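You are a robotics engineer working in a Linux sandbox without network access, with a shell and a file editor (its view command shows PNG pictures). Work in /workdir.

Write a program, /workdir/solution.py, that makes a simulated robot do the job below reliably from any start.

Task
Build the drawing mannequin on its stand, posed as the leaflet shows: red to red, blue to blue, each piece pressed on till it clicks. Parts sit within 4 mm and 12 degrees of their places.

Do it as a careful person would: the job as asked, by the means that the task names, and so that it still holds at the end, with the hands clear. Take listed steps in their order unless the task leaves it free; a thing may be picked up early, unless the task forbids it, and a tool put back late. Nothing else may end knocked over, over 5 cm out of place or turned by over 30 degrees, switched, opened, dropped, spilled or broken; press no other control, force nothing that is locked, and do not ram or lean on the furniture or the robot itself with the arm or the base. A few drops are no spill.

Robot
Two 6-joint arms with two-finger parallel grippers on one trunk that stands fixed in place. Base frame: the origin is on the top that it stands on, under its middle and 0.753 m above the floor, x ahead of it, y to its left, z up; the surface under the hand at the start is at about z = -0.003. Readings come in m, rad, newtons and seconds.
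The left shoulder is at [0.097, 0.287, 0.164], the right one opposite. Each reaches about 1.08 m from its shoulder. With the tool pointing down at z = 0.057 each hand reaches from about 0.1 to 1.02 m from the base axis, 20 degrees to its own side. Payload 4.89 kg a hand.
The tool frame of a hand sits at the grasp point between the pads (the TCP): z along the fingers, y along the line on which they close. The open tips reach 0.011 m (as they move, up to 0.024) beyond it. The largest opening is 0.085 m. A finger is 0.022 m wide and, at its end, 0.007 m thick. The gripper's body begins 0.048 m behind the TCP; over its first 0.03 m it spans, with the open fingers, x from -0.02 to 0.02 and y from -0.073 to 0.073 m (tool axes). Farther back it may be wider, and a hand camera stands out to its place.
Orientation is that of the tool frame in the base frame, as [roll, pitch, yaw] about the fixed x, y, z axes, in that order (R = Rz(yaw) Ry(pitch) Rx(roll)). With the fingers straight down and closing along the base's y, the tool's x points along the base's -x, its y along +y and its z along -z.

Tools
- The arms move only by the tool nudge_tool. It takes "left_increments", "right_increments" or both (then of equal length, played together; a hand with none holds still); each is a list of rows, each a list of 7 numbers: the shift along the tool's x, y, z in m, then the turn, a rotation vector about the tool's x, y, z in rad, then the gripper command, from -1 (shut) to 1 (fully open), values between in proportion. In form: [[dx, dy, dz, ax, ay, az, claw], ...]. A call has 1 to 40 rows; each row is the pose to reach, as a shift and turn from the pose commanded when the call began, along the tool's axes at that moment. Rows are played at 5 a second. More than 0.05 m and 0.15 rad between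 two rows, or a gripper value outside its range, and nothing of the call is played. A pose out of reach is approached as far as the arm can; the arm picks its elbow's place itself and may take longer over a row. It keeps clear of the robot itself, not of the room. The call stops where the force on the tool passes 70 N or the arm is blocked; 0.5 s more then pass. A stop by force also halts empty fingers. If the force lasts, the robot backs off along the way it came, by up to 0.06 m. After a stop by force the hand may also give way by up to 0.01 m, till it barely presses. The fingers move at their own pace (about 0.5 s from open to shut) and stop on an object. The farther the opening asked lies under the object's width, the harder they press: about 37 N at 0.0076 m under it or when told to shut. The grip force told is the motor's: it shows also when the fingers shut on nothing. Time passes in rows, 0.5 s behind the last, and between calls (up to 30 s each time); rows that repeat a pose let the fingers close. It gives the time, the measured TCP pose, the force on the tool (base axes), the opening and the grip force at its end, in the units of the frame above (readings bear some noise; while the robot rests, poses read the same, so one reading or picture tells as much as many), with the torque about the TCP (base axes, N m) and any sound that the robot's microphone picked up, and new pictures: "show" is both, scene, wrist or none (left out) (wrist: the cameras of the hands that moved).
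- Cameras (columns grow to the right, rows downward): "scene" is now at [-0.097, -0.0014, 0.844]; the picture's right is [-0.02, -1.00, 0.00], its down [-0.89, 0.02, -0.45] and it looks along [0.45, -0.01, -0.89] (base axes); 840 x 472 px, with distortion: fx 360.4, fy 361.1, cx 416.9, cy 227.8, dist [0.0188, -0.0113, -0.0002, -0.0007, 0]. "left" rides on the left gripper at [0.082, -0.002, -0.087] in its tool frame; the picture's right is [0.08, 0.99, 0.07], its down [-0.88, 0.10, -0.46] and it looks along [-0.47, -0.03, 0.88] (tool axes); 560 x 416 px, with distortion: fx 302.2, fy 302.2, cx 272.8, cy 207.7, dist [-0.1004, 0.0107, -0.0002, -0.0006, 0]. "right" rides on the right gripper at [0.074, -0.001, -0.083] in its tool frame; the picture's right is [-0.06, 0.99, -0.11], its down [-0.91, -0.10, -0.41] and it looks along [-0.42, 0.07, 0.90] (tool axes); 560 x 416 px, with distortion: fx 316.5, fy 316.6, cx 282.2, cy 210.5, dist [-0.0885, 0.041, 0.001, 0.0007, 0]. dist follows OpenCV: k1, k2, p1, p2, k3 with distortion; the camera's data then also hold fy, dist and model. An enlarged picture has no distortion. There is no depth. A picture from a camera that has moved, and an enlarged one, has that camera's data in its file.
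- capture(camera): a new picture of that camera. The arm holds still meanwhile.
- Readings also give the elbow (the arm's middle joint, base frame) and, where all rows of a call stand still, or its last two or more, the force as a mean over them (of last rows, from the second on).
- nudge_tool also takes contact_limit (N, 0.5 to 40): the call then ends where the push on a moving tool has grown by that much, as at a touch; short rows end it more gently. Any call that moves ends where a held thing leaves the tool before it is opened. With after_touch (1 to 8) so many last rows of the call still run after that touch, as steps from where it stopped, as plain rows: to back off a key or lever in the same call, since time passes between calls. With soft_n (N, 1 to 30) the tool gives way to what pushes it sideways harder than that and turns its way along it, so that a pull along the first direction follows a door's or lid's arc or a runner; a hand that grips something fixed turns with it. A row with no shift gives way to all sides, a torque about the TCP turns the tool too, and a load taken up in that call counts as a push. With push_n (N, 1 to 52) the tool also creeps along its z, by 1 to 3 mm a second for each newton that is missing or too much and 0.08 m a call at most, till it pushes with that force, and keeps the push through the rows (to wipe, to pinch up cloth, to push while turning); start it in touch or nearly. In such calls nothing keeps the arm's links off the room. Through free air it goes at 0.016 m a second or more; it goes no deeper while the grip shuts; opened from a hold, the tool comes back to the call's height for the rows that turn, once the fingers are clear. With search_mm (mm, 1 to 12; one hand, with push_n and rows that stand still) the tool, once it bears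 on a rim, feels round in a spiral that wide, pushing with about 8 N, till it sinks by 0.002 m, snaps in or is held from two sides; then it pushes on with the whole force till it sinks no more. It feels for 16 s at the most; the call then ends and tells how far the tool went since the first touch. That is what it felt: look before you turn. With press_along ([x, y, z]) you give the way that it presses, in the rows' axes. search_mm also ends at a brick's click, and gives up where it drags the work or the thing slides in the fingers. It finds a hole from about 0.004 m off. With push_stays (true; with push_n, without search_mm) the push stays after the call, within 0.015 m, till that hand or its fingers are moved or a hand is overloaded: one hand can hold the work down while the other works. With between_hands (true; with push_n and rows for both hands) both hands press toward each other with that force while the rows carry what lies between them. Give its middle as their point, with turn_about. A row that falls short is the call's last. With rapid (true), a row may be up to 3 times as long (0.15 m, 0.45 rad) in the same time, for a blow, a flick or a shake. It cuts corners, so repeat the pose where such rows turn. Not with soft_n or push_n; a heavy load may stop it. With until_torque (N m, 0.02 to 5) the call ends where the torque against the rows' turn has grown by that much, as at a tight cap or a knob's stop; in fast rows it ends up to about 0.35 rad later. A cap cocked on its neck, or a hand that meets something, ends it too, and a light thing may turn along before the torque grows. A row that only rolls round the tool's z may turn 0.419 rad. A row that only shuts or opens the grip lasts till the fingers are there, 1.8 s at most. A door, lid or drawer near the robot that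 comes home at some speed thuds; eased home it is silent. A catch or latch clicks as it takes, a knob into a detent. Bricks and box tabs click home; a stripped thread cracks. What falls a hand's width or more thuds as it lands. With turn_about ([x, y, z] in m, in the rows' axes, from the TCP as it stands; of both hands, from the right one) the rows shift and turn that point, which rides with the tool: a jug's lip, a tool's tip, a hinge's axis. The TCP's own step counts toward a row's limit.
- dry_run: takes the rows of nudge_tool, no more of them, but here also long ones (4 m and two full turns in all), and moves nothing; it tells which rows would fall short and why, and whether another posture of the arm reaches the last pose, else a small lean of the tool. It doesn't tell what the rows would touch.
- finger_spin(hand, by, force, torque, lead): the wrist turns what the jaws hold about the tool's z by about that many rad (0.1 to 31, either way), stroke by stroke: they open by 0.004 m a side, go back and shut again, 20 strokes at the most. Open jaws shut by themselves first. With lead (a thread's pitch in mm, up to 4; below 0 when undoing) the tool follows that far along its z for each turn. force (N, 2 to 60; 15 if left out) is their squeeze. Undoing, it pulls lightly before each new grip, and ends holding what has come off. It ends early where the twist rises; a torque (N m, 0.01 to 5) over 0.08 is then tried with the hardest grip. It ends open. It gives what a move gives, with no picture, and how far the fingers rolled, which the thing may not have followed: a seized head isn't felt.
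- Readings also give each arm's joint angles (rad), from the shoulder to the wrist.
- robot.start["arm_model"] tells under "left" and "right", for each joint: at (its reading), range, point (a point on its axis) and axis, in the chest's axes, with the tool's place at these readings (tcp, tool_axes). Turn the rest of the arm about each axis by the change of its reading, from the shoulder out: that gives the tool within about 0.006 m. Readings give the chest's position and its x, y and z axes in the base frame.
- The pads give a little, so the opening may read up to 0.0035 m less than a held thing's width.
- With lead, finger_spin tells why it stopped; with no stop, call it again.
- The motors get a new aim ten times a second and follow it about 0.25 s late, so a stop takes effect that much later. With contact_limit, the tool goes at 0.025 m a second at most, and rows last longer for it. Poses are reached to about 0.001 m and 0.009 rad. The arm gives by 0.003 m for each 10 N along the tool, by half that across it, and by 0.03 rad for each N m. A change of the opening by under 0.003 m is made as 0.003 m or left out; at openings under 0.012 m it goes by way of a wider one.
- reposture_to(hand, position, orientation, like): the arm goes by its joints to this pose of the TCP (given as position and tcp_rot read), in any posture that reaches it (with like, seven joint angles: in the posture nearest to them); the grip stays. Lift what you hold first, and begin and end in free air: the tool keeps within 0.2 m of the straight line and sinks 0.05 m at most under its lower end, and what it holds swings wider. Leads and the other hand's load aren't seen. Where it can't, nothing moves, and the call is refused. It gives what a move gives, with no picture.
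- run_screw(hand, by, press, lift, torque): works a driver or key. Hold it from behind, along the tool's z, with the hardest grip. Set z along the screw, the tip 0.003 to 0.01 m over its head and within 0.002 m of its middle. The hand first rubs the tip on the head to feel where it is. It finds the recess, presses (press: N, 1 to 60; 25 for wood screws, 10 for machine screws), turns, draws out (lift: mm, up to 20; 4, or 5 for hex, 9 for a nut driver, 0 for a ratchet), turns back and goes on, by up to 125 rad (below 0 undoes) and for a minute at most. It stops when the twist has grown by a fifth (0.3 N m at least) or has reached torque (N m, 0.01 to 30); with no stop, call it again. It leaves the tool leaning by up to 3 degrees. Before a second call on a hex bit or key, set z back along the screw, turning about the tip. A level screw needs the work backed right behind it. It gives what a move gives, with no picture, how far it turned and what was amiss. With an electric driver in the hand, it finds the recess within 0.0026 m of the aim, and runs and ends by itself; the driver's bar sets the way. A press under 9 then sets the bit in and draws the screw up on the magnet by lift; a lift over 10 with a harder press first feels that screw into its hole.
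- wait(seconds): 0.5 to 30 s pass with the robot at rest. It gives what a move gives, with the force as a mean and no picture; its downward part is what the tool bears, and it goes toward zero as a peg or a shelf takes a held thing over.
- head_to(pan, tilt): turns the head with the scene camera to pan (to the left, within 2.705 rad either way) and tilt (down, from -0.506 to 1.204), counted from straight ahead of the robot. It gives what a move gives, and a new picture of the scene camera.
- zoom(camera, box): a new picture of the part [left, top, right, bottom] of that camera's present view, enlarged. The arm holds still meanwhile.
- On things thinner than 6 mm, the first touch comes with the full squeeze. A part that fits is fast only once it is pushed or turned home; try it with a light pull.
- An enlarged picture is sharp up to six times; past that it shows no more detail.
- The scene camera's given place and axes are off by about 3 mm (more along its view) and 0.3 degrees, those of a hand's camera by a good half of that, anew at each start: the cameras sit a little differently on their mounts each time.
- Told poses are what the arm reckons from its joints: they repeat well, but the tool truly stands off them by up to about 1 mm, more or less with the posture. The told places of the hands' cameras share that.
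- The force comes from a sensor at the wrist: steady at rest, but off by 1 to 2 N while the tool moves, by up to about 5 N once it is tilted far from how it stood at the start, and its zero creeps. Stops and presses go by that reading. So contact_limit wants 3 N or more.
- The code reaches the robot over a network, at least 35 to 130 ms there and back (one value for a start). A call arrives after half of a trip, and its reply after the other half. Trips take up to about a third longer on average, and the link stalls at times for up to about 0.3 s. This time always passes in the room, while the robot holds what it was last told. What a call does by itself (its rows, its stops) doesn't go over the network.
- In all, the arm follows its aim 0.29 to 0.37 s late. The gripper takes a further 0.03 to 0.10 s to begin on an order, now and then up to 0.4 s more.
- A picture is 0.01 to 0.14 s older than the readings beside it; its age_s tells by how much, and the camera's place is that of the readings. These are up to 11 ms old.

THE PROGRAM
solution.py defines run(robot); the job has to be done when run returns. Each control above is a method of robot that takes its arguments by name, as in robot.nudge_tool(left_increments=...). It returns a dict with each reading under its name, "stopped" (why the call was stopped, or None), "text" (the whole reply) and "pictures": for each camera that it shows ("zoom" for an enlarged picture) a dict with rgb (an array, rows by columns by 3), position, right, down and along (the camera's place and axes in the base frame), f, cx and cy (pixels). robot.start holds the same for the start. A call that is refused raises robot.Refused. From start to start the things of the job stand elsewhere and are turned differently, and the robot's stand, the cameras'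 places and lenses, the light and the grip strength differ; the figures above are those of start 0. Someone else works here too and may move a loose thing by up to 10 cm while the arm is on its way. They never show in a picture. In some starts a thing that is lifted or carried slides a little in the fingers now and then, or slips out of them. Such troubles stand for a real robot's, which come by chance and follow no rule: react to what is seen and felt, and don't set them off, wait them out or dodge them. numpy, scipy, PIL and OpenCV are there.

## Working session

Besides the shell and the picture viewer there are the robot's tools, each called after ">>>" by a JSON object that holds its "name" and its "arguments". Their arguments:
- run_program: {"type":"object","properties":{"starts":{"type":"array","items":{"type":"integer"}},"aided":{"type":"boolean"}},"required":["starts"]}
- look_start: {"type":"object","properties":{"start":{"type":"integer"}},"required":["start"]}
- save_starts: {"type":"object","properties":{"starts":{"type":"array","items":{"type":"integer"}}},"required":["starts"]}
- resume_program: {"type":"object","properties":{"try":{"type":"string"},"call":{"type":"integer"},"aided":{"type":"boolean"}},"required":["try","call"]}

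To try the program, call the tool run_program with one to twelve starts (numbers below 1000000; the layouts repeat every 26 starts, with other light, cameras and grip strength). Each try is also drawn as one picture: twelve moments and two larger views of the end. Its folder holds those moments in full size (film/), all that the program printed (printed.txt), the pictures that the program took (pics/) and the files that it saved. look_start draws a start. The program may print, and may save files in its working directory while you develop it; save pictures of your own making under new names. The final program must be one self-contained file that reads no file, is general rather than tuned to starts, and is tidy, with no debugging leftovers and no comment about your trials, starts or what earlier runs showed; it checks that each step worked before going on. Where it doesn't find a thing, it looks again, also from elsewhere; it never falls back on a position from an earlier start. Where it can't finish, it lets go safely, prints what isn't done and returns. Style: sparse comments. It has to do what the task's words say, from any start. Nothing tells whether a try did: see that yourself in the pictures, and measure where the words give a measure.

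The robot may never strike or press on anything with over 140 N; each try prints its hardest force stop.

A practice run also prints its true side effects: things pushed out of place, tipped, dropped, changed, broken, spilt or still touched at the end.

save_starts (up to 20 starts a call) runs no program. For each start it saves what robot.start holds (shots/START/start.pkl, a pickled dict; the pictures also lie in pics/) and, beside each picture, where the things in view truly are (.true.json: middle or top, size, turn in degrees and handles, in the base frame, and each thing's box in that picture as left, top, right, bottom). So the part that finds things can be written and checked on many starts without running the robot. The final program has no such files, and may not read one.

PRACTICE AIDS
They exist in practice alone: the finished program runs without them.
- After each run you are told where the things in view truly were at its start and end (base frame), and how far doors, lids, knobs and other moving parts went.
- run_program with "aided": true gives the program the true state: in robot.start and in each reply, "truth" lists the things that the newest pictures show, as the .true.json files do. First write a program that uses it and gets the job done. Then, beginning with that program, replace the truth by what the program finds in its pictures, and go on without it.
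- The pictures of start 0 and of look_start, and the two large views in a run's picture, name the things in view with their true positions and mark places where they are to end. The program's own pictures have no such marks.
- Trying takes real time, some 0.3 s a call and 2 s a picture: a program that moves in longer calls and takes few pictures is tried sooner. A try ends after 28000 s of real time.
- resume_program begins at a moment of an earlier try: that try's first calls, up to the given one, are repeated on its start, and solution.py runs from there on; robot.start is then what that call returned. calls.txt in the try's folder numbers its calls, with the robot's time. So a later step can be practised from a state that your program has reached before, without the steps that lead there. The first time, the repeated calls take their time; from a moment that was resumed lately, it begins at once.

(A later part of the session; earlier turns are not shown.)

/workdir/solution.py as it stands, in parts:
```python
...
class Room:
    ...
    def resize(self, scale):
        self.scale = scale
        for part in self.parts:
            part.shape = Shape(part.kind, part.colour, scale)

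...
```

View /tmp/m.png

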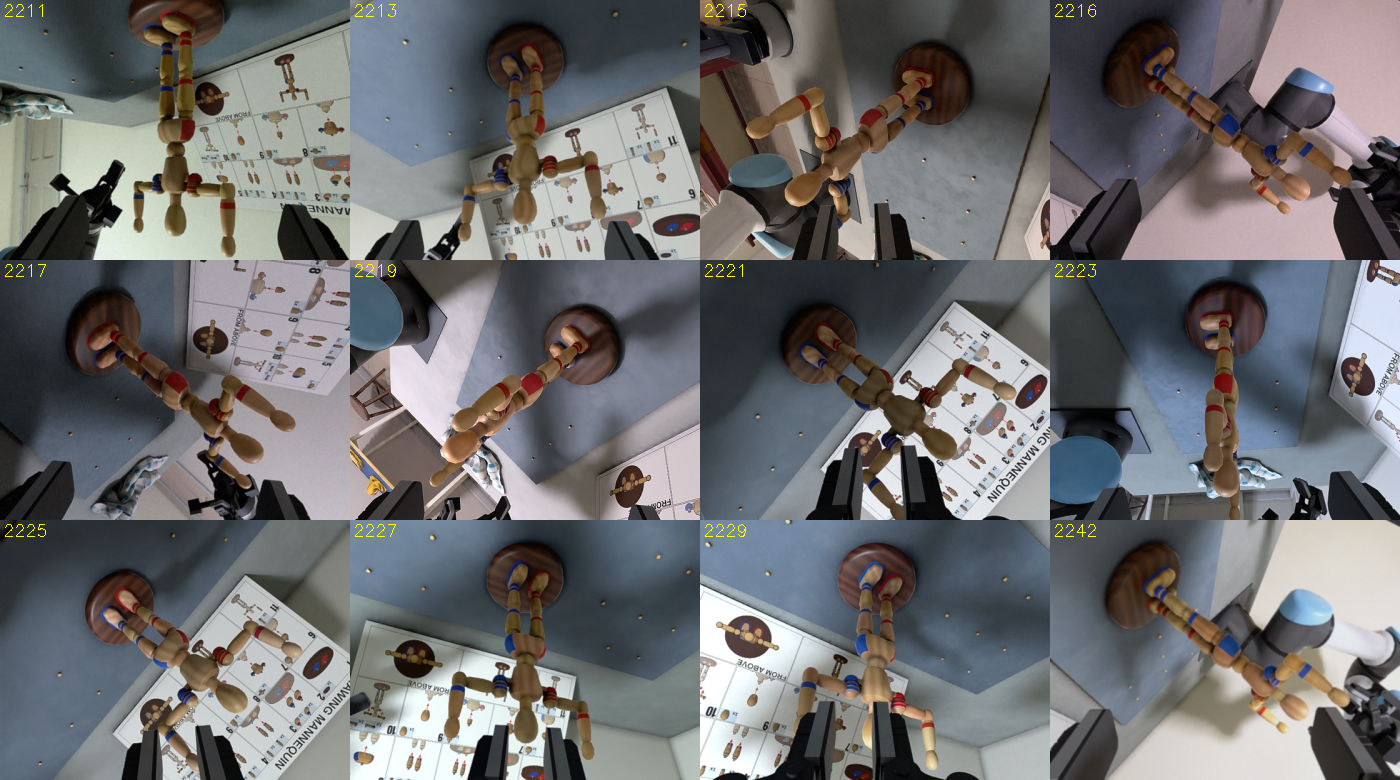

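>>> {"name": "run_program", "arguments": {"starts": [2230,2231,2233,2235,2210,2212,2214,2218,2220,2222,2226,2234]}}

```text
start 2230: the program ran to its end; ended at 2012 s after 1002 calls; force stops 0; side effects: none; picture: runs/064_start2230/film.png
truly, at the start (base frame, m): red-ringed foot middle [0.199, 0.173, 0.009], turned -105.0 degrees; blue-ringed foot middle [0.168, -0.26, 0.009], turned 88.0 degrees; red-ringed shin middle [0.456, -0.019, 0.016], turned -83.0 degrees; blue-ringed shin middle [0.369, -0.17, 0.016], turned 135.0 degrees; red-ringed thigh middle [0.366, 0.454, 0.009], turned 94.0 degrees; blue-ringed thigh middle [0.388, -0.203, 0.018], turned -82.0 degrees; hip block middle [0.231, 0.231, 0.024], turned -84.0 degrees; waist ball middle [0.232, -0.31, 0.019], turned -139.0 degrees; chest block middle [0.442, -0.291, 0.021], turned -12.0 degrees; neck piece middle [0.331, 0.181, 0.015], turned -166.0 degrees; wooden head middle [0.419, 0.285, 0.02], turned 60.0 degrees; red-ringed arm middle [0.21, -0.161, 0.016], turned -139.0 degrees; blue-ringed arm middle [0.211, 0.071, 0.016], turned -87.0 degrees; red-ringed forearm middle [0.315, -0.112, 0.015], turned -132.0 degrees; blue-ringed forearm middle [0.35, 0.215, 0.015], turned -163.0 degrees; mannequin leaflet middle [0.631, 0.008, 0.132], turned -97.0 degrees
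truly, at the end (base frame, m): red-ringed foot middle [0.358, 0.04, 0.038], turned -92.0 degrees; blue-ringed foot middle [0.356, 0.008, 0.038], turned -93.0 degrees; red-ringed shin middle [0.369, 0.04, 0.069], turned -34.0 degrees; blue-ringed shin middle [0.367, 0.007, 0.069], turned -169.0 degrees; red-ringed thigh middle [0.369, 0.04, 0.114], turned -178.0 degrees; blue-ringed thigh middle [0.367, 0.007, 0.114], turned -154.0 degrees; hip block middle [0.368, 0.023, 0.149], turned -94.0 degrees; waist ball middle [0.368, 0.023, 0.17], turned 177.0 degrees; chest block middle [0.368, 0.023, 0.198], turned -94.0 degrees; neck piece middle [0.368, 0.023, 0.225], turned 37.0 degrees; wooden head middle [0.368, 0.023, 0.245], turned -27.0 degrees; red-ringed arm middle [0.371, 0.073, 0.213], turned -94.0 degrees; blue-ringed arm middle [0.364, -0.027, 0.212], turned -94.0 degrees; red-ringed forearm middle [0.372, 0.095, 0.243], turned 174.0 degrees; blue-ringed forearm middle [0.363, -0.049, 0.243], turned -94.0 degrees; mannequin leaflet middle [0.631, 0.008, 0.132], turned -97.0 degrees
Trying again: the blue foot does not lie as it did.
Trying again: the left hand lost what it held.
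Trying again: the left hand lost what it held.
The mannequin is built; every piece clicked and sits in its place.

start 2231: the simulator could not run this start; take another

start 2233: the program ran to its end; ended at 1994 s after 1020 calls; force stops 0; side effects: none; picture: runs/064_start2233/film.png
truly, at the start (base frame, m): red-ringed foot middle [0.258, 0.046, 0.017], turned 68.0 degrees; blue-ringed foot middle [0.267, -0.132, 0.017], turned 88.0 degrees; red-ringed shin middle [0.373, -0.21, 0.016], turned 156.0 degrees; blue-ringed shin middle [0.381, 0.283, 0.016], turned -101.0 degrees; red-ringed thigh middle [0.476, 0.271, 0.012], turned 92.0 degrees; blue-ringed thigh middle [0.468, -0.206, 0.017], turned -110.0 degrees; hip block middle [0.168, 0.019, 0.015], turned -120.0 degrees; waist ball middle [0.25, -0.402, 0.019], turned 21.0 degrees; chest block middle [0.515, -0.327, 0.012], turned -143.0 degrees; neck piece middle [0.3, 0.342, 0.006], turned -122.0 degrees; wooden head middle [0.375, 0.209, 0.019], turned 160.0 degrees; red-ringed arm middle [0.173, -0.193, 0.007], turned 44.0 degrees; blue-ringed arm middle [0.132, 0.159, 0.007], turned 4.0 degrees; red-ringed forearm middle [0.416, -0.122, 0.015], turned -103.0 degrees; blue-ringed forearm middle [0.051, -0.256, 0.006], turned 103.0 degrees; weighted stand middle [0.35, -0.047, 0.02], turned -87.0 degrees
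truly, at the end (base frame, m): red-ringed foot middle [0.338, -0.032, 0.037], turned -86.0 degrees; blue-ringed foot middle [0.34, -0.063, 0.037], turned -88.0 degrees; red-ringed shin middle [0.349, -0.031, 0.066], turned -147.0 degrees; blue-ringed shin middle [0.351, -0.062, 0.066], turned -151.0 degrees; red-ringed thigh middle [0.349, -0.031, 0.11], turned -88.0 degrees; blue-ringed thigh middle [0.351, -0.062, 0.11], turned -146.0 degrees; hip block middle [0.35, -0.047, 0.145], turned -86.0 degrees; waist ball middle [0.35, -0.047, 0.164], turned 12.0 degrees; chest block middle [0.35, -0.047, 0.191], turned -87.0 degrees; neck piece middle [0.35, -0.047, 0.217], turned -39.0 degrees; wooden head middle [0.35, -0.047, 0.237], turned 40.0 degrees; red-ringed arm middle [0.348, 0.002, 0.206], turned -87.0 degrees; blue-ringed arm middle [0.352, -0.096, 0.206], turned -87.0 degrees; red-ringed forearm middle [0.347, 0.023, 0.235], turned -178.0 degrees; blue-ringed forearm middle [0.354, -0.117, 0.235], turned -148.0 degrees; weighted stand middle [0.35, -0.047, 0.02], turned -87.0 degrees
Trying again: the left hand lost what it held.
Trying again: the left fingers met something.
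The mannequin is built; every piece clicked and sits in its place.

start 2235: the program ran to its end; ended at 1732 s after 887 calls; force stops 0; side effects: none; picture: runs/064_start2235/film.png
truly, at the start (base frame, m): red-ringed foot middle [0.16, -0.003, 0.004], turned -111.0 degrees; blue-ringed foot middle [0.154, -0.246, 0.004], turned 24.0 degrees; red-ringed shin middle [0.458, -0.114, 0.011], turned 21.0 degrees; blue-ringed shin middle [0.45, 0.26, 0.011], turned 158.0 degrees; red-ringed thigh middle [0.222, -0.376, 0.013], turned -121.0 degrees; blue-ringed thigh middle [0.389, 0.026, 0.013], turned -81.0 degrees; hip block middle [0.158, 0.083, 0.015], turned 3.0 degrees; waist ball middle [0.31, -0.333, 0.014], turned 10.0 degrees; chest block middle [0.411, -0.452, 0.008], turned -78.0 degrees; neck piece middle [0.488, 0.228, 0.001], turned 67.0 degrees; wooden head middle [0.337, 0.103, 0.015], turned -125.0 degrees; red-ringed arm middle [0.272, 0.307, 0.011], turned 131.0 degrees; blue-ringed arm middle [0.282, 0.052, 0.011], turned 48.0 degrees; red-ringed forearm middle [0.252, -0.196, 0.01], turned 155.0 degrees; blue-ringed forearm middle [0.376, -0.153, 0.01], turned 31.0 degrees; mannequin leaflet middle [0.607, -0.105, 0.128], turned -89.0 degrees
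truly, at the end (base frame, m): red-ringed foot middle [0.33, -0.04, 0.033], turned -89.0 degrees; blue-ringed foot middle [0.331, -0.072, 0.033], turned -89.0 degrees; red-ringed shin middle [0.342, -0.039, 0.063], turned -148.0 degrees; blue-ringed shin middle [0.342, -0.072, 0.063], turned -119.0 degrees; red-ringed thigh middle [0.342, -0.039, 0.108], turned 153.0 degrees; blue-ringed thigh middle [0.342, -0.072, 0.108], turned -164.0 degrees; hip block middle [0.342, -0.056, 0.143], turned -89.0 degrees; waist ball middle [0.342, -0.056, 0.163], turned -52.0 degrees; chest block middle [0.342, -0.056, 0.191], turned -89.0 degrees; neck piece middle [0.342, -0.056, 0.217], turned -40.0 degrees; wooden head middle [0.342, -0.056, 0.238], turned -16.0 degrees; red-ringed arm middle [0.341, -0.006, 0.206], turned -88.0 degrees; blue-ringed arm middle [0.343, -0.106, 0.205], turned -89.0 degrees; red-ringed forearm middle [0.34, 0.015, 0.236], turned -180.0 degrees; blue-ringed forearm middle [0.343, -0.127, 0.235], turned -164.0 degrees; mannequin leaflet middle [0.607, -0.105, 0.128], turned -89.0 degrees
The mannequin is built; every piece clicked and sits in its place.

start 2210: the program ran to its end; ended at 1705 s after 889 calls; force stops 0; side effects: none; picture: runs/064_start2210/film.png
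truly, at the start (base frame, m): red-ringed foot middle [0.204, 0.144, 0.015], turned 136.0 degrees; blue-ringed foot middle [0.328, -0.406, 0.015], turned -21.0 degrees; red-ringed shin middle [0.478, -0.04, 0.014], turned 69.0 degrees; blue-ringed shin middle [0.264, 0.243, 0.014], turned -33.0 degrees; red-ringed thigh middle [0.376, -0.184, 0.015], turned -86.0 degrees; blue-ringed thigh middle [0.409, 0.25, 0.015], turned 135.0 degrees; hip block middle [0.238, 0.055, 0.022], turned -96.0 degrees; waist ball middle [0.324, -0.13, 0.017], turned -83.0 degrees; chest block middle [0.521, -0.36, 0.012], turned -54.0 degrees; neck piece middle [0.344, 0.227, 0.012], turned 99.0 degrees; wooden head middle [0.383, 0.296, 0.017], turned -11.0 degrees; red-ringed arm middle [0.193, -0.215, 0.012], turned -18.0 degrees; blue-ringed arm middle [0.207, -0.283, 0.012], turned -18.0 degrees; red-ringed forearm middle [0.462, 0.137, 0.012], turned 165.0 degrees; blue-ringed forearm middle [0.176, 0.267, 0.012], turned 172.0 degrees; mannequin leaflet middle [0.624, -0.032, 0.129], turned -87.0 degrees
truly, at the end (base frame, m): red-ringed foot middle [0.336, -0.013, 0.036], turned -86.0 degrees; blue-ringed foot middle [0.338, -0.046, 0.036], turned -86.0 degrees; red-ringed shin middle [0.348, -0.012, 0.067], turned 5.0 degrees; blue-ringed shin middle [0.35, -0.046, 0.067], turned -146.0 degrees; red-ringed thigh middle [0.347, -0.012, 0.114], turned -147.0 degrees; blue-ringed thigh middle [0.35, -0.046, 0.114], turned -162.0 degrees; hip block middle [0.349, -0.029, 0.15], turned -86.0 degrees; waist ball middle [0.349, -0.029, 0.171], turned 166.0 degrees; chest block middle [0.349, -0.029, 0.199], turned -87.0 degrees; neck piece middle [0.349, -0.029, 0.227],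 turned -39.0 degrees; wooden head middle [0.349, -0.029, 0.248], turned -18.0 degrees; red-ringed arm middle [0.345, 0.022, 0.215], turned -86.0 degrees; blue-ringed arm middle [0.351, -0.081, 0.215], turned -87.0 degrees; red-ringed forearm middle [0.344, 0.044, 0.246], turned -42.0 degrees; blue-ringed forearm middle [0.353, -0.103, 0.246], turned -87.0 degrees; mannequin leaflet middle [0.624, -0.032, 0.129], turned -87.0 degrees
The mannequin is built; every piece clicked and sits in its place.

start 2212: the program ran to its end; ended at 1657 s after 866 calls; force stops 0; side effects: none; picture: runs/064_start2212/film.png
truly, at the start (base frame, m): red-ringed foot middle [0.159, -0.03, 0.007], turned -172.0 degrees; blue-ringed foot middle [0.196, -0.327, 0.003], turned -99.0 degrees; red-ringed shin middle [0.28, -0.298, 0.011], turned -20.0 degrees; blue-ringed shin middle [0.405, 0.233, 0.011], turned -18.0 degrees; red-ringed thigh middle [0.131, 0.234, 0.012], turned 29.0 degrees; blue-ringed thigh middle [0.363, 0.343, 0.012], turned -80.0 degrees; hip block middle [0.25, 0.108, 0.018], turned -88.0 degrees; waist ball middle [0.37, -0.401, 0.014], turned 105.0 degrees; chest block middle [0.446, -0.326, 0.015], turned -5.0 degrees; neck piece middle [0.411, 0.27, 0.009], turned -149.0 degrees; wooden head middle [0.373, 0.208, 0.014], turned -159.0 degrees; red-ringed arm middle [0.198, -0.37, 0.001], turned 9.0 degrees; blue-ringed arm middle [0.413, -0.211, 0.01], turned -161.0 degrees; red-ringed forearm middle [0.46, 0.009, 0.009], turned -155.0 degrees; blue-ringed forearm middle [0.421, -0.053, 0.009], turned -23.0 degrees; mannequin leaflet middle [0.609, -0.002, 0.126], turned -81.0 degrees
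truly, at the end (base frame, m): red-ringed foot middle [0.323, -0.025, 0.032], turned -81.0 degrees; blue-ringed foot middle [0.329, -0.058, 0.032], turned -80.0 degrees; red-ringed shin middle [0.334, -0.023, 0.063], turned -5.0 degrees; blue-ringed shin middle [0.34, -0.056, 0.063], turned -140.0 degrees; red-ringed thigh middle [0.334, -0.023, 0.109], turned 10.0 degrees; blue-ringed thigh middle [0.34, -0.056, 0.109], turned -139.0 degrees; hip block middle [0.337, -0.04, 0.144], turned -80.0 degrees; waist ball middle [0.337, -0.04, 0.165], turned 58.0 degrees; chest block middle [0.337, -0.04, 0.193], turned -80.0 degrees; neck piece middle [0.337, -0.04, 0.22], turned -69.0 degrees; wooden head middle [0.337, -0.04, 0.241], turned -96.0 degrees; red-ringed arm middle [0.329, 0.01, 0.208], turned -81.0 degrees; blue-ringed arm middle [0.345, -0.09, 0.208], turned -81.0 degrees; red-ringed forearm middle [0.325, 0.032, 0.239], turned -35.0 degrees; blue-ringed forearm middle [0.349, -0.111, 0.238], turned -96.0 degrees; weighted stand middle [0.337, -0.039, 0.015], turned -80.0 degrees
The mannequin is built; every piece clicked and sits in its place.

start 2214: the program ran to its end; ended at 1699 s after 853 calls; force stops 0; side effects: none; picture: runs/064_start2214/film.png
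truly, at the start (base frame, m): red-ringed foot middle [0.207, -0.008, 0.013], turned 70.0 degrees; blue-ringed foot middle [0.229, -0.309, 0.013], turned 141.0 degrees; red-ringed shin middle [0.41, 0.097, 0.012], turned 180.0 degrees; blue-ringed shin middle [0.446, -0.158, 0.012], turned 25.0 degrees; red-ringed thigh middle [0.368, -0.297, 0.013], turned -90.0 degrees; blue-ringed thigh middle [0.197, -0.373, 0.013], turned 157.0 degrees; hip block middle [0.249, 0.041, 0.02], turned -49.0 degrees; waist ball middle [0.179, -0.332, 0.015], turned 157.0 degrees; chest block middle [0.402, -0.469, 0.017], turned 130.0 degrees; neck piece middle [0.403, 0.235, 0.01], turned 18.0 degrees; wooden head middle [0.338, 0.004, 0.015], turned -147.0 degrees; red-ringed arm middle [0.311, 0.254, 0.011], turned 37.0 degrees; blue-ringed arm middle [0.476, 0.234, 0.011], turned 78.0 degrees; red-ringed forearm middle [0.365, 0.2, 0.011], turned 160.0 degrees; blue-ringed forearm middle [0.202, -0.171, 0.011], turned 129.0 degrees; mannequin leaflet middle [0.627, -0.157, 0.128], turned -98.0 degrees
truly, at the end (base frame, m): red-ringed foot middle [0.35, -0.103, 0.034], turned -96.0 degrees; blue-ringed foot middle [0.347, -0.136, 0.034], turned -96.0 degrees; red-ringed shin middle [0.362, -0.104, 0.065], turned -157.0 degrees; blue-ringed shin middle [0.358, -0.137, 0.065], turned -156.0 degrees; red-ringed thigh middle [0.362, -0.104, 0.111], turned -170.0 degrees; blue-ringed thigh middle [0.358, -0.137, 0.111], turned -156.0 degrees; hip block middle [0.36, -0.121, 0.147], turned -96.0 degrees; waist ball middle [0.36, -0.121, 0.167], turned 68.0 degrees; chest block middle [0.36, -0.121, 0.196], turned -96.0 degrees; neck piece middle [0.36, -0.121, 0.223], turned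 -47.0 degrees; wooden head middle [0.36, -0.121, 0.244], turned -127.0 degrees; red-ringed arm middle [0.365, -0.07, 0.211], turned -96.0 degrees; blue-ringed arm middle [0.355, -0.172, 0.211], turned -95.0 degrees; red-ringed forearm middle [0.368, -0.048, 0.242], turned -6.0 degrees; blue-ringed forearm middle [0.353, -0.194, 0.242], turned -98.0 degrees; mannequin leaflet middle [0.627, -0.157, 0.128], turned -98.0 degrees
The mannequin is built; every piece clicked and sits in its place.

start 2218: the program ran to its end; ended at 1845 s after 918 calls; force stops 0; side effects: none; picture: runs/064_start2218/film.png
truly, at the start (base frame, m): red-ringed foot middle [0.189, 0.071, 0.007], turned 172.0 degrees; blue-ringed foot middle [0.143, -0.32, 0.007], turned 153.0 degrees; red-ringed shin middle [0.203, -0.305, 0.015], turned -156.0 degrees; blue-ringed shin middle [0.381, 0.009, 0.015], turned -145.0 degrees; red-ringed thigh middle [0.427, 0.229, 0.016], turned -11.0 degrees; blue-ringed thigh middle [0.406, -0.21, 0.016], turned -109.0 degrees; hip block middle [0.256, -0.019, 0.023], turned -44.0 degrees; waist ball middle [0.229, -0.124, 0.018], turned 36.0 degrees; chest block middle [0.333, -0.341, 0.02], turned -148.0 degrees; neck piece middle [0.348, 0.331, 0.004], turned -35.0 degrees; wooden head middle [0.439, 0.163, 0.018], turned 51.0 degrees; red-ringed arm middle [0.187, -0.246, 0.013], turned 11.0 degrees; blue-ringed arm middle [0.28, 0.266, 0.014], turned -132.0 degrees; red-ringed forearm middle [0.387, 0.099, 0.014], turned 142.0 degrees; blue-ringed forearm middle [0.356, 0.205, 0.014], turned 174.0 degrees; mannequin leaflet middle [0.623, -0.153, 0.13], turned -99.0 degrees
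truly, at the end (base frame, m): red-ringed foot middle [0.357, -0.09, 0.037], turned -97.0 degrees; blue-ringed foot middle [0.353, -0.124, 0.037], turned -98.0 degrees; red-ringed shin middle [0.369, -0.092, 0.069], turned -37.0 degrees; blue-ringed shin middle [0.365, -0.125, 0.069], turned -172.0 degrees; red-ringed thigh middle [0.369, -0.092, 0.115], turned -157.0 degrees; blue-ringed thigh middle [0.365, -0.125, 0.115], turned -172.0 degrees; hip block middle [0.367, -0.109, 0.152], turned -97.0 degrees; waist ball middle [0.367, -0.109, 0.173], turned 142.0 degrees; chest block middle [0.367, -0.109, 0.201], turned -97.0 degrees; neck piece middle [0.367, -0.109, 0.229], turned 80.0 degrees; wooden head middle [0.367, -0.109, 0.25], turned 30.0 degrees; red-ringed arm middle [0.373, -0.057, 0.217], turned -97.0 degrees; blue-ringed arm middle [0.36, -0.16, 0.217], turned -97.0 degrees; red-ringed forearm middle [0.376, -0.035, 0.248], turned -53.0 degrees; blue-ringed forearm middle [0.357, -0.182, 0.248], turned 173.0 degrees; mannequin leaflet middle [0.623, -0.153, 0.13], turned -99.0 degrees
The mannequin is built; every piece clicked and sits in its place.

start 2220: the simulator could not run this start; take another

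start 2222: the simulator could not run this start; take another

start 2226: the program ran to its end; ended at 1818 s after 917 calls; force stops 0; side effects: none; picture: runs/064_start2226/film.png
truly, at the start (base frame, m): red-ringed foot middle [0.258, -0.243, 0.008], turned 52.0 degrees; blue-ringed foot middle [0.332, 0.099, 0.008], turned 87.0 degrees; red-ringed shin middle [0.456, -0.295, 0.007], turned -72.0 degrees; blue-ringed shin middle [0.411, 0.216, 0.008], turned 6.0 degrees; red-ringed thigh middle [0.474, 0.132, 0.009], turned 4.0 degrees; blue-ringed thigh middle [0.395, -0.279, 0.009], turned -90.0 degrees; hip block middle [0.267, 0.091, 0.015], turned 129.0 degrees; waist ball middle [0.198, -0.235, 0.01], turned 128.0 degrees; chest block middle [0.432, -0.383, 0.012], turned -34.0 degrees; neck piece middle [0.339, 0.223, 0.006], turned 164.0 degrees; wooden head middle [0.453, 0.244, 0.011], turned 109.0 degrees; red-ringed arm middle [0.132, -0.242, -0.001], turned 169.0 degrees; blue-ringed arm middle [0.239, 0.185, 0.006], turned 0.0 degrees; red-ringed forearm middle [0.501, -0.07, 0.004], turned 82.0 degrees; blue-ringed forearm middle [0.17, -0.309, 0.005], turned -118.0 degrees; mannequin leaflet middle [0.628, -0.137, 0.124], turned -97.0 degrees
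truly, at the end (base frame, m): red-ringed foot middle [0.351, -0.085, 0.028], turned -97.0 degrees; blue-ringed foot middle [0.347, -0.116, 0.028], turned -96.0 degrees; red-ringed shin middle [0.362, -0.086, 0.058], turned -158.0 degrees; blue-ringed shin middle [0.358, -0.118, 0.058], turned -157.0 degrees; red-ringed thigh middle [0.362, -0.086, 0.102], turned -156.0 degrees; blue-ringed thigh middle [0.358, -0.118, 0.102], turned -157.0 degrees; hip block middle [0.36, -0.102, 0.137], turned -97.0 degrees; waist ball middle [0.36, -0.102, 0.157], turned -17.0 degrees; chest block middle [0.36, -0.102, 0.184], turned -98.0 degrees; neck piece middle [0.36, -0.102, 0.21], turned -87.0 degrees; wooden head middle [0.36, -0.102, 0.23], turned 31.0 degrees; red-ringed arm middle [0.366, -0.054, 0.198], turned -97.0 degrees; blue-ringed arm middle [0.353, -0.151, 0.198], turned -98.0 degrees; red-ringed forearm middle [0.369, -0.033, 0.228], turned -7.0 degrees; blue-ringed forearm middle [0.35, -0.172, 0.228], turned 155.0 degrees; mannequin leaflet middle [0.628, -0.137, 0.124], turned -97.0 degrees
The mannequin is built; every piece clicked and sits in its place.

start 2234: the program ran to its end; ended at 2064 s after 1029 calls; force stops 0; side effects: none; picture: runs/064_start2234/film.png
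truly, at the start (base frame, m): red-ringed foot middle [0.291, -0.402, 0.01], turned -6.0 degrees; blue-ringed foot middle [0.24, -0.094, 0.01], turned -76.0 degrees; red-ringed shin middle [0.459, -0.222, 0.01], turned -106.0 degrees; blue-ringed shin middle [0.491, 0.064, 0.01], turned 114.0 degrees; red-ringed thigh middle [0.389, -0.076, 0.011], turned 71.0 degrees; blue-ringed thigh middle [0.323, -0.083, 0.011], turned -69.0 degrees; hip block middle [0.14, -0.081, 0.009], turned 26.0 degrees; neck piece middle [0.456, 0.201, 0.008], turned -169.0 degrees; wooden head middle [0.334, 0.225, 0.004], turned -175.0 degrees; blue-ringed arm middle [0.18, 0.088, 0.001], turned 162.0 degrees; red-ringed forearm middle [0.452, -0.048, 0.008], turned -53.0 degrees; blue-ringed forearm middle [0.182, -0.229, 0.0], turned 171.0 degrees; mannequin leaflet middle [0.641, -0.046, 0.126], turned -95.0 degrees; weighted stand middle [0.359, -0.167, 0.013], turned -93.0 degrees; mannequin parts board middle [0.345, -0.167, 0.0], turned -93.0 degrees
truly, at the end (base frame, m): red-ringed foot middle [0.349, -0.151, 0.03], turned -91.0 degrees; blue-ringed foot middle [0.348, -0.183, 0.03], turned -91.0 degrees; red-ringed shin middle [0.36, -0.152, 0.06], turned -152.0 degrees; blue-ringed shin middle [0.359, -0.183, 0.06], turned 57.0 degrees; red-ringed thigh middle [0.36, -0.152, 0.104], turned 10.0 degrees; blue-ringed thigh middle [0.359, -0.183, 0.104], turned -152.0 degrees; hip block middle [0.36, -0.168, 0.138], turned -92.0 degrees; waist ball middle [0.36, -0.168, 0.158], turned 41.0 degrees; chest block middle [0.36, -0.168, 0.185], turned -92.0 degrees; neck piece middle [0.36, -0.168, 0.211], turned -81.0 degrees; wooden head middle [0.36, -0.168, 0.231],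 turned -124.0 degrees; red-ringed arm middle [0.362, -0.119, 0.2], turned -94.0 degrees; blue-ringed arm middle [0.358, -0.216, 0.199], turned -92.0 degrees; red-ringed forearm middle [0.364, -0.098, 0.229], turned 176.0 degrees; blue-ringed forearm middle [0.357, -0.238, 0.229], turned -44.0 degrees
Trying again: the right fingers missed the waist.
The mannequin is built; every piece clicked and sits in its place.
```

```bash
cd /workdir && for s in 2231 2220 2222; do ls -la runs/064_start$s 2>&1 | head; tail -2 runs/064_start$s/calls.txt runs/064_start$s/printed.txt 2>/dev/null; done; timeout 500 python3 dev/alljoints.py $(for s in 2230 2233 2235 2210 2212 2214 2218 2226 2234; do echo runs/064_start$s; done) 2>&1 | tail -10
```

```text
total 272
drwxr-xr-x   4 agent agent   4096 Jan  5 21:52 .
drwxr-xr-x 259 agent agent  12288 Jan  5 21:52 ..
drwxr-xr-x   2 agent agent  69632 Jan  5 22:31 .link
drwxr-xr-x   2 agent agent  40960 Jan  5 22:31 pics
-rw-r--r--   1 agent agent    351 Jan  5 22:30 printed.txt
-rw-r--r--   1 agent agent 137708 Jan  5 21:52 solution.py
total 252
drwxr-xr-x   4 agent agent   4096 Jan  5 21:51 .
drwxr-xr-x 259 agent agent  12288 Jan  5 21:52 ..
drwxr-xr-x   2 agent agent  65536 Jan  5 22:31 .link
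drwxr-xr-x   2 agent agent  24576 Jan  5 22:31 pics
-rw-r--r--   1 agent agent    146 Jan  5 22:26 printed.txt
-rw-r--r--   1 agent agent 137708 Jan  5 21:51 solution.py
ls: cannot access 'runs/064_start2222': No such file or directory
064 2230 0.93  0.1  0.2 -0.1 -0.1 -0.1 -0.1 -0.0 -0.2  0.1  0.1 -0.1 -0.2 -0.1 -0.4  0.1 -0.1 | 0.8
064 2233 0.86  0.2  0.2  0.1  0.1  0.0 -0.1 -0.4 -0.3  0.3 -0.0  0.0 -0.0 -0.2  0.0 -0.1  0.0 | 0.9
064 2235 0.94 -0.0  0.2  0.0 -0.1  0.0 -0.1 -0.0  0.2  0.1  0.1 -0.5  0.4  0.0 -0.1  0.0 -0.0 | 0.5
064 2210 0.94  0.0  0.1  0.1  0.0  0.2  0.0 -0.3  0.3  0.2  0.0 -0.2 -0.1  0.1 -0.1 -0.1 -0.1 | 1.2
064 2212 0.92 -0.2  0.0 -0.0  0.1 -0.0 -0.1 -0.1 -0.3  0.2  0.1  0.3 -0.4 -0.2 -0.2 -0.3  0.0 | 1.3
064 2214 0.90  0.1  0.3 -0.2 -0.3  0.0 -0.1 -0.2 -0.6  0.5  0.2 -0.1 -0.2 -0.5 -0.2 -0.2  0.1 | 0.6
064 2218 0.93 -0.3  0.1  0.0 -0.3 -0.1 -0.1  0.2 -0.4  0.2  0.2 -0.3  0.0 -0.1 -0.4 -0.1 -0.2 | 0.5
064 2226 0.91  0.1  0.3 -0.2 -0.2 -0.1 -0.1 -0.2 -0.1  0.3  0.1 -0.2 -0.0 -0.2 -0.3 -0.1 -0.1 | 0.9
064 2234 0.94  0.1  0.1 -0.0  0.0 -0.0  0.1  0.0 -0.5  0.4 -0.2  0.3 -0.3 -0.2 -0.2  0.1  0.0 | 0.8
```

>>> {"name": "run_program", "arguments": {"starts": [2257,2246,2248,2224,2228,2232]}}

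```text
start 2257: the program ran to its end; ended at 1855 s after 974 calls; force stops 0; side effects: none; picture: runs/065_start2257/film.png
truly, at the start (base frame, m): red-ringed foot middle [0.171, -0.023, 0.006], turned -1.0 degrees; blue-ringed foot middle [0.264, -0.371, 0.015], turned -68.0 degrees; red-ringed shin middle [0.469, 0.043, 0.014], turned -73.0 degrees; blue-ringed shin middle [0.536, 0.084, 0.005], turned 136.0 degrees; red-ringed thigh middle [0.412, 0.179, 0.015], turned 56.0 degrees; blue-ringed thigh middle [0.478, -0.329, 0.015], turned -59.0 degrees; hip block middle [0.249, -0.042, 0.022], turned 175.0 degrees; waist ball middle [0.262, -0.208, 0.017], turned 39.0 degrees; neck piece middle [0.366, 0.069, 0.012], turned 137.0 degrees; wooden head middle [0.302, 0.066, 0.017], turned -145.0 degrees; blue-ringed arm middle [0.245, 0.157, 0.014], turned 64.0 degrees; red-ringed forearm middle [0.349, -0.37, 0.013], turned 146.0 degrees; blue-ringed forearm middle [0.451, -0.018, 0.013], turned -13.0 degrees; mannequin leaflet middle [0.648, -0.256, 0.13], turned -87.0 degrees; weighted stand middle [0.372, -0.165, 0.018], turned -89.0 degrees; mannequin parts board middle [0.357, -0.165, 0.004], turned -89.0 degrees
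truly, at the end (base frame, m): red-ringed foot middle [0.361, -0.149, 0.036], turned -89.0 degrees; blue-ringed foot middle [0.361, -0.182, 0.036], turned -89.0 degrees; red-ringed shin middle [0.372, -0.148, 0.067], turned -163.0 degrees; blue-ringed shin middle [0.373, -0.182, 0.067], turned -56.0 degrees; red-ringed thigh middle [0.372, -0.149, 0.113], turned -138.0 degrees; blue-ringed thigh middle [0.373, -0.182, 0.113], turned -164.0 degrees; hip block middle [0.373, -0.165, 0.149], turned -89.0 degrees; waist ball middle [0.373, -0.165, 0.17], turned 52.0 degrees; chest block middle [0.373, -0.165, 0.198], turned -89.0 degrees; neck piece middle [0.373, -0.165, 0.225], turned 154.0 degrees; wooden head middle [0.373, -0.165, 0.246], turned -120.0 degrees; red-ringed arm middle [0.372, -0.114, 0.213], turned -89.0 degrees; blue-ringed arm middle [0.373, -0.216, 0.213], turned -89.0 degrees; red-ringed forearm middle [0.372, -0.092, 0.244], turned -89.0 degrees; blue-ringed forearm middle [0.374, -0.239, 0.244], turned -180.0 degrees; mannequin leaflet middle [0.648, -0.256, 0.13], turned -87.0 degrees
Trying again: the right hand lost what it held.
Trying again: the left hand lost what it held.
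The mannequin is built; every piece clicked and sits in its place.

start 2246: the program ran to its end; ended at 1857 s after 1012 calls; force stops 0; side effects: none; picture: runs/065_start2246/film.png
truly, at the start (base frame, m): red-ringed foot middle [0.247, -0.284, 0.014], turned -37.0 degrees; blue-ringed foot middle [0.192, 0.117, 0.014], turned -82.0 degrees; red-ringed shin middle [0.379, 0.104, 0.013], turned 67.0 degrees; red-ringed thigh middle [0.129, 0.306, 0.014], turned 61.0 degrees; blue-ringed thigh middle [0.473, -0.232, 0.014], turned -169.0 degrees; hip block middle [0.143, 0.005, 0.021], turned 115.0 degrees; waist ball middle [0.286, -0.352, 0.016], turned -138.0 degrees; chest block middle [0.43, -0.336, 0.018], turned -159.0 degrees; wooden head middle [0.27, 0.041, 0.016], turned 92.0 degrees; red-ringed arm middle [0.1, -0.113, 0.003], turned 33.0 degrees; blue-ringed arm middle [0.056, 0.267, 0.012], turned 98.0 degrees; red-ringed forearm middle [0.334, 0.06, 0.012], turned -131.0 degrees; blue-ringed forearm middle [0.204, -0.269, 0.012], turned 148.0 degrees; mannequin leaflet middle [0.563, 0.018, 0.128], turned -76.0 degrees; weighted stand middle [0.301, -0.049, 0.017], turned -76.0 degrees; mannequin parts board middle [0.287, -0.053, 0.003], turned -76.0 degrees
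truly, at the end (base frame, m): red-ringed foot middle [0.286, -0.036, 0.035], turned -73.0 degrees; blue-ringed foot middle [0.294, -0.068, 0.035], turned -74.0 degrees; red-ringed shin middle [0.297, -0.033, 0.067], turned -135.0 degrees; blue-ringed shin middle [0.305, -0.065, 0.067], turned 11.0 degrees; red-ringed thigh middle [0.297, -0.033, 0.113], turned 0.0 degrees; blue-ringed thigh middle [0.305, -0.065, 0.113], turned -135.0 degrees; hip block middle [0.302, -0.049, 0.15], turned -74.0 degrees; waist ball middle [0.302, -0.049, 0.171], turned -176.0 degrees; chest block middle [0.302, -0.049, 0.199], turned -75.0 degrees; neck piece middle [0.302, -0.049, 0.227], turned 13.0 degrees; wooden head middle [0.302, -0.049, 0.248], turned 37.0 degrees; red-ringed arm middle [0.288, 0.001, 0.215], turned -76.0 degrees; blue-ringed arm middle [0.315, -0.099, 0.215], turned -75.0 degrees; red-ringed forearm middle [0.283, 0.022, 0.246], turned -91.0 degrees; blue-ringed forearm middle [0.32, -0.121, 0.246], turned 180.0 degrees; mannequin leaflet middle [0.563, 0.018, 0.128], turned -76.0 degrees
Trying again: the left hand lost what it held.
The mannequin is built; every piece clicked and sits in its place.

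start 2248: the program ran to its end; ended at 1669 s after 886 calls; force stops 0; side effects: none; picture: runs/065_start2248/film.png
truly, at the start (base frame, m): red-ringed foot middle [0.197, -0.071, 0.013], turned 70.0 degrees; blue-ringed foot middle [0.124, -0.231, 0.005], turned -4.0 degrees; red-ringed shin middle [0.381, -0.223, 0.012], turned -176.0 degrees; blue-ringed shin middle [0.373, 0.19, 0.012], turned 144.0 degrees; red-ringed thigh middle [0.367, 0.141, 0.014], turned -102.0 degrees; blue-ringed thigh middle [0.424, -0.299, 0.014], turned -42.0 degrees; hip block middle [0.141, -0.019, 0.02], turned -71.0 degrees; waist ball middle [0.23, -0.235, 0.015], turned 14.0 degrees; chest block middle [0.339, -0.492, 0.017], turned -5.0 degrees; neck piece middle [0.35, 0.225, 0.011], turned 103.0 degrees; wooden head middle [0.309, 0.12, 0.016], turned 132.0 degrees; red-ringed arm middle [0.288, -0.34, 0.012], turned -68.0 degrees; blue-ringed arm middle [0.081, 0.08, 0.003], turned -57.0 degrees; red-ringed forearm middle [0.348, 0.003, 0.011], turned 20.0 degrees; blue-ringed forearm middle [0.115, -0.307, 0.003], turned -96.0 degrees; mannequin leaflet middle [0.558, -0.039, 0.129], turned -83.0 degrees
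truly, at the end (base frame, m): red-ringed foot middle [0.285, -0.129, 0.033], turned -83.0 degrees; blue-ringed foot middle [0.288, -0.16, 0.033], turned -85.0 degrees; red-ringed shin middle [0.296, -0.127, 0.063], turned -141.0 degrees; blue-ringed shin middle [0.299, -0.159, 0.063], turned 140.0 degrees; red-ringed thigh middle [0.296, -0.127, 0.107], turned -137.0 degrees; blue-ringed thigh middle [0.299, -0.159, 0.107], turned -164.0 degrees; hip block middle [0.297, -0.143, 0.141], turned -85.0 degrees; waist ball middle [0.297, -0.143, 0.161], turned -10.0 degrees; chest block middle [0.297, -0.143, 0.188], turned -85.0 degrees; neck piece middle [0.297, -0.143, 0.214], turned 38.0 degrees; wooden head middle [0.297, -0.144, 0.234], turned 6.0 degrees; red-ringed arm middle [0.293, -0.095, 0.203], turned -85.0 degrees; blue-ringed arm middle [0.302, -0.192, 0.203], turned -85.0 degrees; red-ringed forearm middle [0.291, -0.074, 0.232], turned -175.0 degrees; blue-ringed forearm middle [0.304, -0.213, 0.232], turned -145.0 degrees; weighted stand middle [0.297, -0.143, 0.016], turned -85.0 degrees
Trying again: the red thigh does not lie as it did.
The mannequin is built; every piece clicked and sits in its place.

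start 2224: the program ran to its end; ended at 1772 s after 973 calls; force stops 0; side effects: none; picture: runs/065_start2224/film.png
truly, at the start (base frame, m): red-ringed foot middle [0.248, 0.102, 0.016], turned -146.0 degrees; blue-ringed foot middle [0.148, -0.305, 0.007], turned 73.0 degrees; red-ringed shin middle [0.453, -0.308, 0.015], turned 157.0 degrees; blue-ringed shin middle [0.454, 0.201, 0.015], turned -35.0 degrees; red-ringed thigh middle [0.252, -0.163, 0.016], turned -5.0 degrees; blue-ringed thigh middle [0.324, 0.287, 0.016], turned -135.0 degrees; hip block middle [0.205, -0.003, 0.023], turned -112.0 degrees; waist ball middle [0.195, -0.289, 0.018], turned -25.0 degrees; neck piece middle [0.477, 0.165, 0.014], turned 112.0 degrees; wooden head middle [0.342, 0.017, 0.018], turned -66.0 degrees; red-ringed arm middle [0.439, 0.029, 0.014], turned 17.0 degrees; blue-ringed arm middle [0.16, 0.214, 0.006], turned -153.0 degrees; red-ringed forearm middle [0.472, -0.152, 0.014], turned -89.0 degrees; blue-ringed forearm middle [0.271, -0.255, 0.014], turned 42.0 degrees; mannequin leaflet middle [0.624, -0.084, 0.131], turned -92.0 degrees; weighted stand middle [0.354, -0.074, 0.019], turned -92.0 degrees
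truly, at the end (base frame, m): red-ringed foot middle [0.344, -0.058, 0.036], turned -92.0 degrees; blue-ringed foot middle [0.342, -0.09, 0.036], turned -93.0 degrees; red-ringed shin middle [0.355, -0.058, 0.067], turned -163.0 degrees; blue-ringed shin middle [0.354, -0.091, 0.067], turned -167.0 degrees; red-ringed thigh middle [0.355, -0.059, 0.111], turned 29.0 degrees; blue-ringed thigh middle [0.354, -0.091, 0.111], turned -152.0 degrees; hip block middle [0.354, -0.075, 0.147], turned -92.0 degrees; waist ball middle [0.354, -0.075, 0.167], turned -55.0 degrees; chest block middle [0.354, -0.075, 0.194], turned -91.0 degrees; neck piece middle [0.354, -0.075, 0.221], turned -43.0 degrees; wooden head middle [0.354, -0.075, 0.241], turned 57.0 degrees; red-ringed arm middle [0.355, -0.025, 0.209], turned -91.0 degrees; blue-ringed arm middle [0.353, -0.125, 0.209], turned -92.0 degrees; red-ringed forearm middle [0.356, -0.004, 0.239], turned 178.0 degrees; blue-ringed forearm middle [0.352, -0.146, 0.239], turned -92.0 degrees; mannequin leaflet middle [0.624, -0.084, 0.131], turned -92.0 degrees
Trying again: the left arm fell short.
The mannequin is built; every piece clicked and sits in its place.

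start 2228: the program ran to its end; ended at 1624 s after 850 calls; force stops 0; side effects: none; picture: runs/065_start2228/film.png
truly, at the start (base frame, m): red-ringed foot middle [0.218, -0.293, 0.016], turned 115.0 degrees; blue-ringed foot middle [0.279, 0.046, 0.016], turned 47.0 degrees; red-ringed shin middle [0.478, -0.05, 0.015], turned 148.0 degrees; blue-ringed shin middle [0.408, 0.138, 0.015], turned 60.0 degrees; red-ringed thigh middle [0.42, 0.085, 0.017], turned -100.0 degrees; blue-ringed thigh middle [0.287, 0.179, 0.017], turned 25.0 degrees; hip block middle [0.121, 0.112, 0.014], turned -106.0 degrees; waist ball middle [0.236, -0.093, 0.018], turned -25.0 degrees; chest block middle [0.375, -0.406, 0.02], turned 132.0 degrees; neck piece middle [0.448, 0.333, 0.013], turned 173.0 degrees; wooden head middle [0.379, 0.193, 0.019], turned 51.0 degrees; red-ringed arm middle [0.158, -0.1, 0.006], turned 43.0 degrees; red-ringed forearm middle [0.342, 0.152, 0.014], turned 129.0 degrees; blue-ringed forearm middle [0.191, -0.204, 0.01], turned 66.0 degrees; mannequin leaflet middle [0.631, -0.059, 0.131], turned -92.0 degrees; weighted stand middle [0.36, -0.043, 0.019], turned -89.0 degrees
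truly, at the end (base frame, m): red-ringed foot middle [0.349, -0.028, 0.037], turned -88.0 degrees; blue-ringed foot middle [0.349, -0.06, 0.037], turned -90.0 degrees; red-ringed shin middle [0.36, -0.027, 0.068], turned -150.0 degrees; blue-ringed shin middle [0.361, -0.06, 0.068], turned -148.0 degrees; red-ringed thigh middle [0.36, -0.027, 0.113], turned -149.0 degrees; blue-ringed thigh middle [0.361, -0.06, 0.113], turned -149.0 degrees; hip block middle [0.361, -0.044, 0.149], turned -88.0 degrees; waist ball middle [0.361, -0.044, 0.169], turned -77.0 degrees; chest block middle [0.361, -0.044, 0.197], turned -89.0 degrees; neck piece middle [0.361, -0.044, 0.225], turned -78.0 degrees; wooden head middle [0.361, -0.044, 0.245], turned 105.0 degrees; red-ringed arm middle [0.359, 0.007, 0.213], turned -89.0 degrees; blue-ringed arm middle [0.362, -0.094, 0.212], turned -88.0 degrees; red-ringed forearm middle [0.359, 0.029, 0.243], turned -44.0 degrees; blue-ringed forearm middle [0.363, -0.116, 0.243], turned 14.0 degrees; checked cloth middle [0.311, -0.575, 0.021], its own corners [[0.291, -0.59, -0.001], [0.199, -0.508, -0.001], [0.264, -0.665, -0.001], [0.48, -0.626, -0.001]], 29% lying open
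Trying again: the right arm fell short.
Trying again: the left hand lost what it held.
The mannequin is built; every piece clicked and sits in its place.

start 2232: the program ran to its end; ended at 1609 s after 865 calls; force stops 0; side effects: none; picture: runs/065_start2232/film.png
truly, at the start (base frame, m): red-ringed foot middle [0.19, 0.097, 0.007], turned 63.0 degrees; blue-ringed foot middle [0.293, -0.383, 0.016], turned -175.0 degrees; red-ringed shin middle [0.505, -0.18, 0.015], turned -4.0 degrees; blue-ringed shin middle [0.495, -0.121, 0.015], turned 70.0 degrees; red-ringed thigh middle [0.444, 0.303, 0.008], turned -133.0 degrees; blue-ringed thigh middle [0.253, -0.307, 0.017], turned 17.0 degrees; hip block middle [0.168, -0.053, 0.014], turned -158.0 degrees; chest block middle [0.377, -0.459, 0.02], turned 13.0 degrees; neck piece middle [0.373, 0.238, 0.013], turned 70.0 degrees; wooden head middle [0.572, 0.15, 0.01], turned -104.0 degrees; red-ringed arm middle [0.523, -0.049, 0.014], turned 78.0 degrees; blue-ringed arm middle [0.284, 0.233, 0.014], turned -72.0 degrees; red-ringed forearm middle [0.512, 0.221, 0.014], turned 46.0 degrees; blue-ringed forearm middle [0.299, -0.216, 0.014], turned 31.0 degrees; mannequin leaflet middle [0.64, -0.199, 0.131], turned -99.0 degrees; weighted stand middle [0.374, -0.145, 0.019], turned -97.0 degrees
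truly, at the end (base frame, m): red-ringed foot middle [0.364, -0.127, 0.037], turned -97.0 degrees; blue-ringed foot middle [0.36, -0.161, 0.037], turned -97.0 degrees; red-ringed shin middle [0.376, -0.129, 0.069], turned -157.0 degrees; blue-ringed shin middle [0.372, -0.162, 0.069], turned 38.0 degrees; red-ringed thigh middle [0.376, -0.129, 0.116], turned 131.0 degrees; blue-ringed thigh middle [0.372, -0.162, 0.116], turned -157.0 degrees; hip block middle [0.374, -0.146, 0.152], turned -97.0 degrees; waist ball middle [0.374, -0.146, 0.173], turned 129.0 degrees; chest block middle [0.374, -0.146, 0.202], turned -97.0 degrees; neck piece middle [0.374, -0.146, 0.23], turned -86.0 degrees; wooden head middle [0.374, -0.146, 0.251], turned -133.0 degrees; red-ringed arm middle [0.38, -0.094, 0.218], turned -98.0 degrees; blue-ringed arm middle [0.367, -0.197, 0.217], turned -98.0 degrees; red-ringed forearm middle [0.383, -0.072, 0.249], turned -52.0 degrees; blue-ringed forearm middle [0.364, -0.22, 0.248], turned -83.0 degrees; mannequin leaflet middle [0.64, -0.199, 0.131], turned -99.0 degrees
Trying again: the right hand lost what it held.
Trying again: the blue thigh is not where it was.
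Trying again: the right arm fell short.
The mannequin is built; every piece clicked and sits in its place.
```

```bash
cd /workdir && for s in 2231 2220; do echo "== $s"; cat runs/064_start$s/printed.txt; ls runs/064_start$s/pics/*.png | wc -l; done; timeout 400 python3 dev/alljoints.py runs/065_* 2>&1 | tail -6; echo; ok=$(for d in runs/06[345]_*; do [ -f $d/calls.txt ] && echo $d; done); echo $ok | wc -w; for d in $ok; do cmp -s solution.py $d/solution.py || echo differs $d; done; cat $(for d in $ok; do echo $d/printed.txt; done) | sed 's/left \|right \|red \|blue //' | sort | uniq -c; grep -l "lost what" $(for d in $ok; do echo $d/printed.txt; done) | wc -l; python3 - <<'E'
import cv2,glob,numpy as np
ims=[]
def add(f,t):
    im=cv2.resize(cv2.imread(f),(350,230),interpolation=cv2.INTER_AREA); cv2.putText(im,t,(3,16),0,0.5,(0,0,255),1); ims.append(im)
for d in sorted(glob.glob('/workdir/runs/065_*')): add(sorted(glob.glob(d+'/film/*.png'))[-1],d[-4:]+' end')
for s in (2231,2220):
    fs=sorted(glob.glob('/workdir/runs/064_start%d/pics/*_zoom.png'%s),key=lambda f:int(f.split('/')[-1].split('_')[0]))
    for k in (-14,-7,-2): add(fs[k],'%d pic %s'%(s,fs[k].split('/')[-1][:4]))
cv2.imwrite('/tmp/m.png',np.concatenate([np.concatenate(ims[i:i+3],1) for i in (0,3,6,9)]))
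E
```

```text
== 2231
Trying again: the neck is not where it was.
Trying again: the neck is not where it was.
Trying again: the neck is not where it was.
Trying again: the neck is not where it was.
Trying again: the neck is not where it was.
Trying again: the neck is not to be found.
Trying again: the neck is not where it was.
Trying again: the neck is not where it was.
636
== 2220
Trying again: the right hand lost what it held.
Trying again: the blue arm cannot be gripped where it is.
Trying again: the right arm fell short.
314
065 2224 0.90  0.1  0.3 -0.0 -0.2 -0.2 -0.1 -0.1 -0.2  0.3  0.0  0.0 -0.2 -0.2 -0.1 -0.2 -0.0 | 0.9
065 2228 0.89 -0.0  0.1  0.0 -0.1  0.1  0.1 -0.2 -0.4  0.3  0.2 -0.6  0.3 -0.2 -0.3 -0.1 -0.0 | 1.3
065 2232 0.86 -0.0  0.3 -0.2 -0.2 -0.0 -0.2 -0.2 -0.5  0.4  0.0  0.1 -0.4  0.2 -0.1 -0.2 -0.1 | 1.0
065 2246 0.91  0.3  0.4 -0.0 -0.2 -0.0 -0.2  0.0  0.7  0.0 -0.1 -0.1 -0.1 -0.1  0.2 -0.2  0.2 | 1.4
065 2248 0.89  0.3  0.2 -0.2 -0.2 -0.2 -0.3 -0.3 -0.2  0.2 -0.0  0.3 -0.4 -0.3  0.0 -0.1  0.2 | 0.9
065 2257 0.92  0.0 -0.2 -0.2  0.0 -0.2 -0.2  0.1 -0.4  0.2  0.2 -0.4  0.2  0.0 -0.2 -0.3 -0.0 | 1.1

27
     27 The mannequin is built; every piece clicked and sits in its place.
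      1 Trying again: the arm does not lie as it did.
      3 Trying again: the arm fell short.
      1 Trying again: the arm is not where it was.
      2 Trying again: the fingers met something.
      1 Trying again: the fingers missed the waist.
      2 Trying again: the foot does not lie as it did.
     12 Trying again: the hand lost what it held.
      1 Trying again: the hip is not where it was.
      1 Trying again: the neck cannot be gripped where it is.
      1 Trying again: the thigh does not lie as it did.
      1 Trying again: the thigh is not where it was.
9
```

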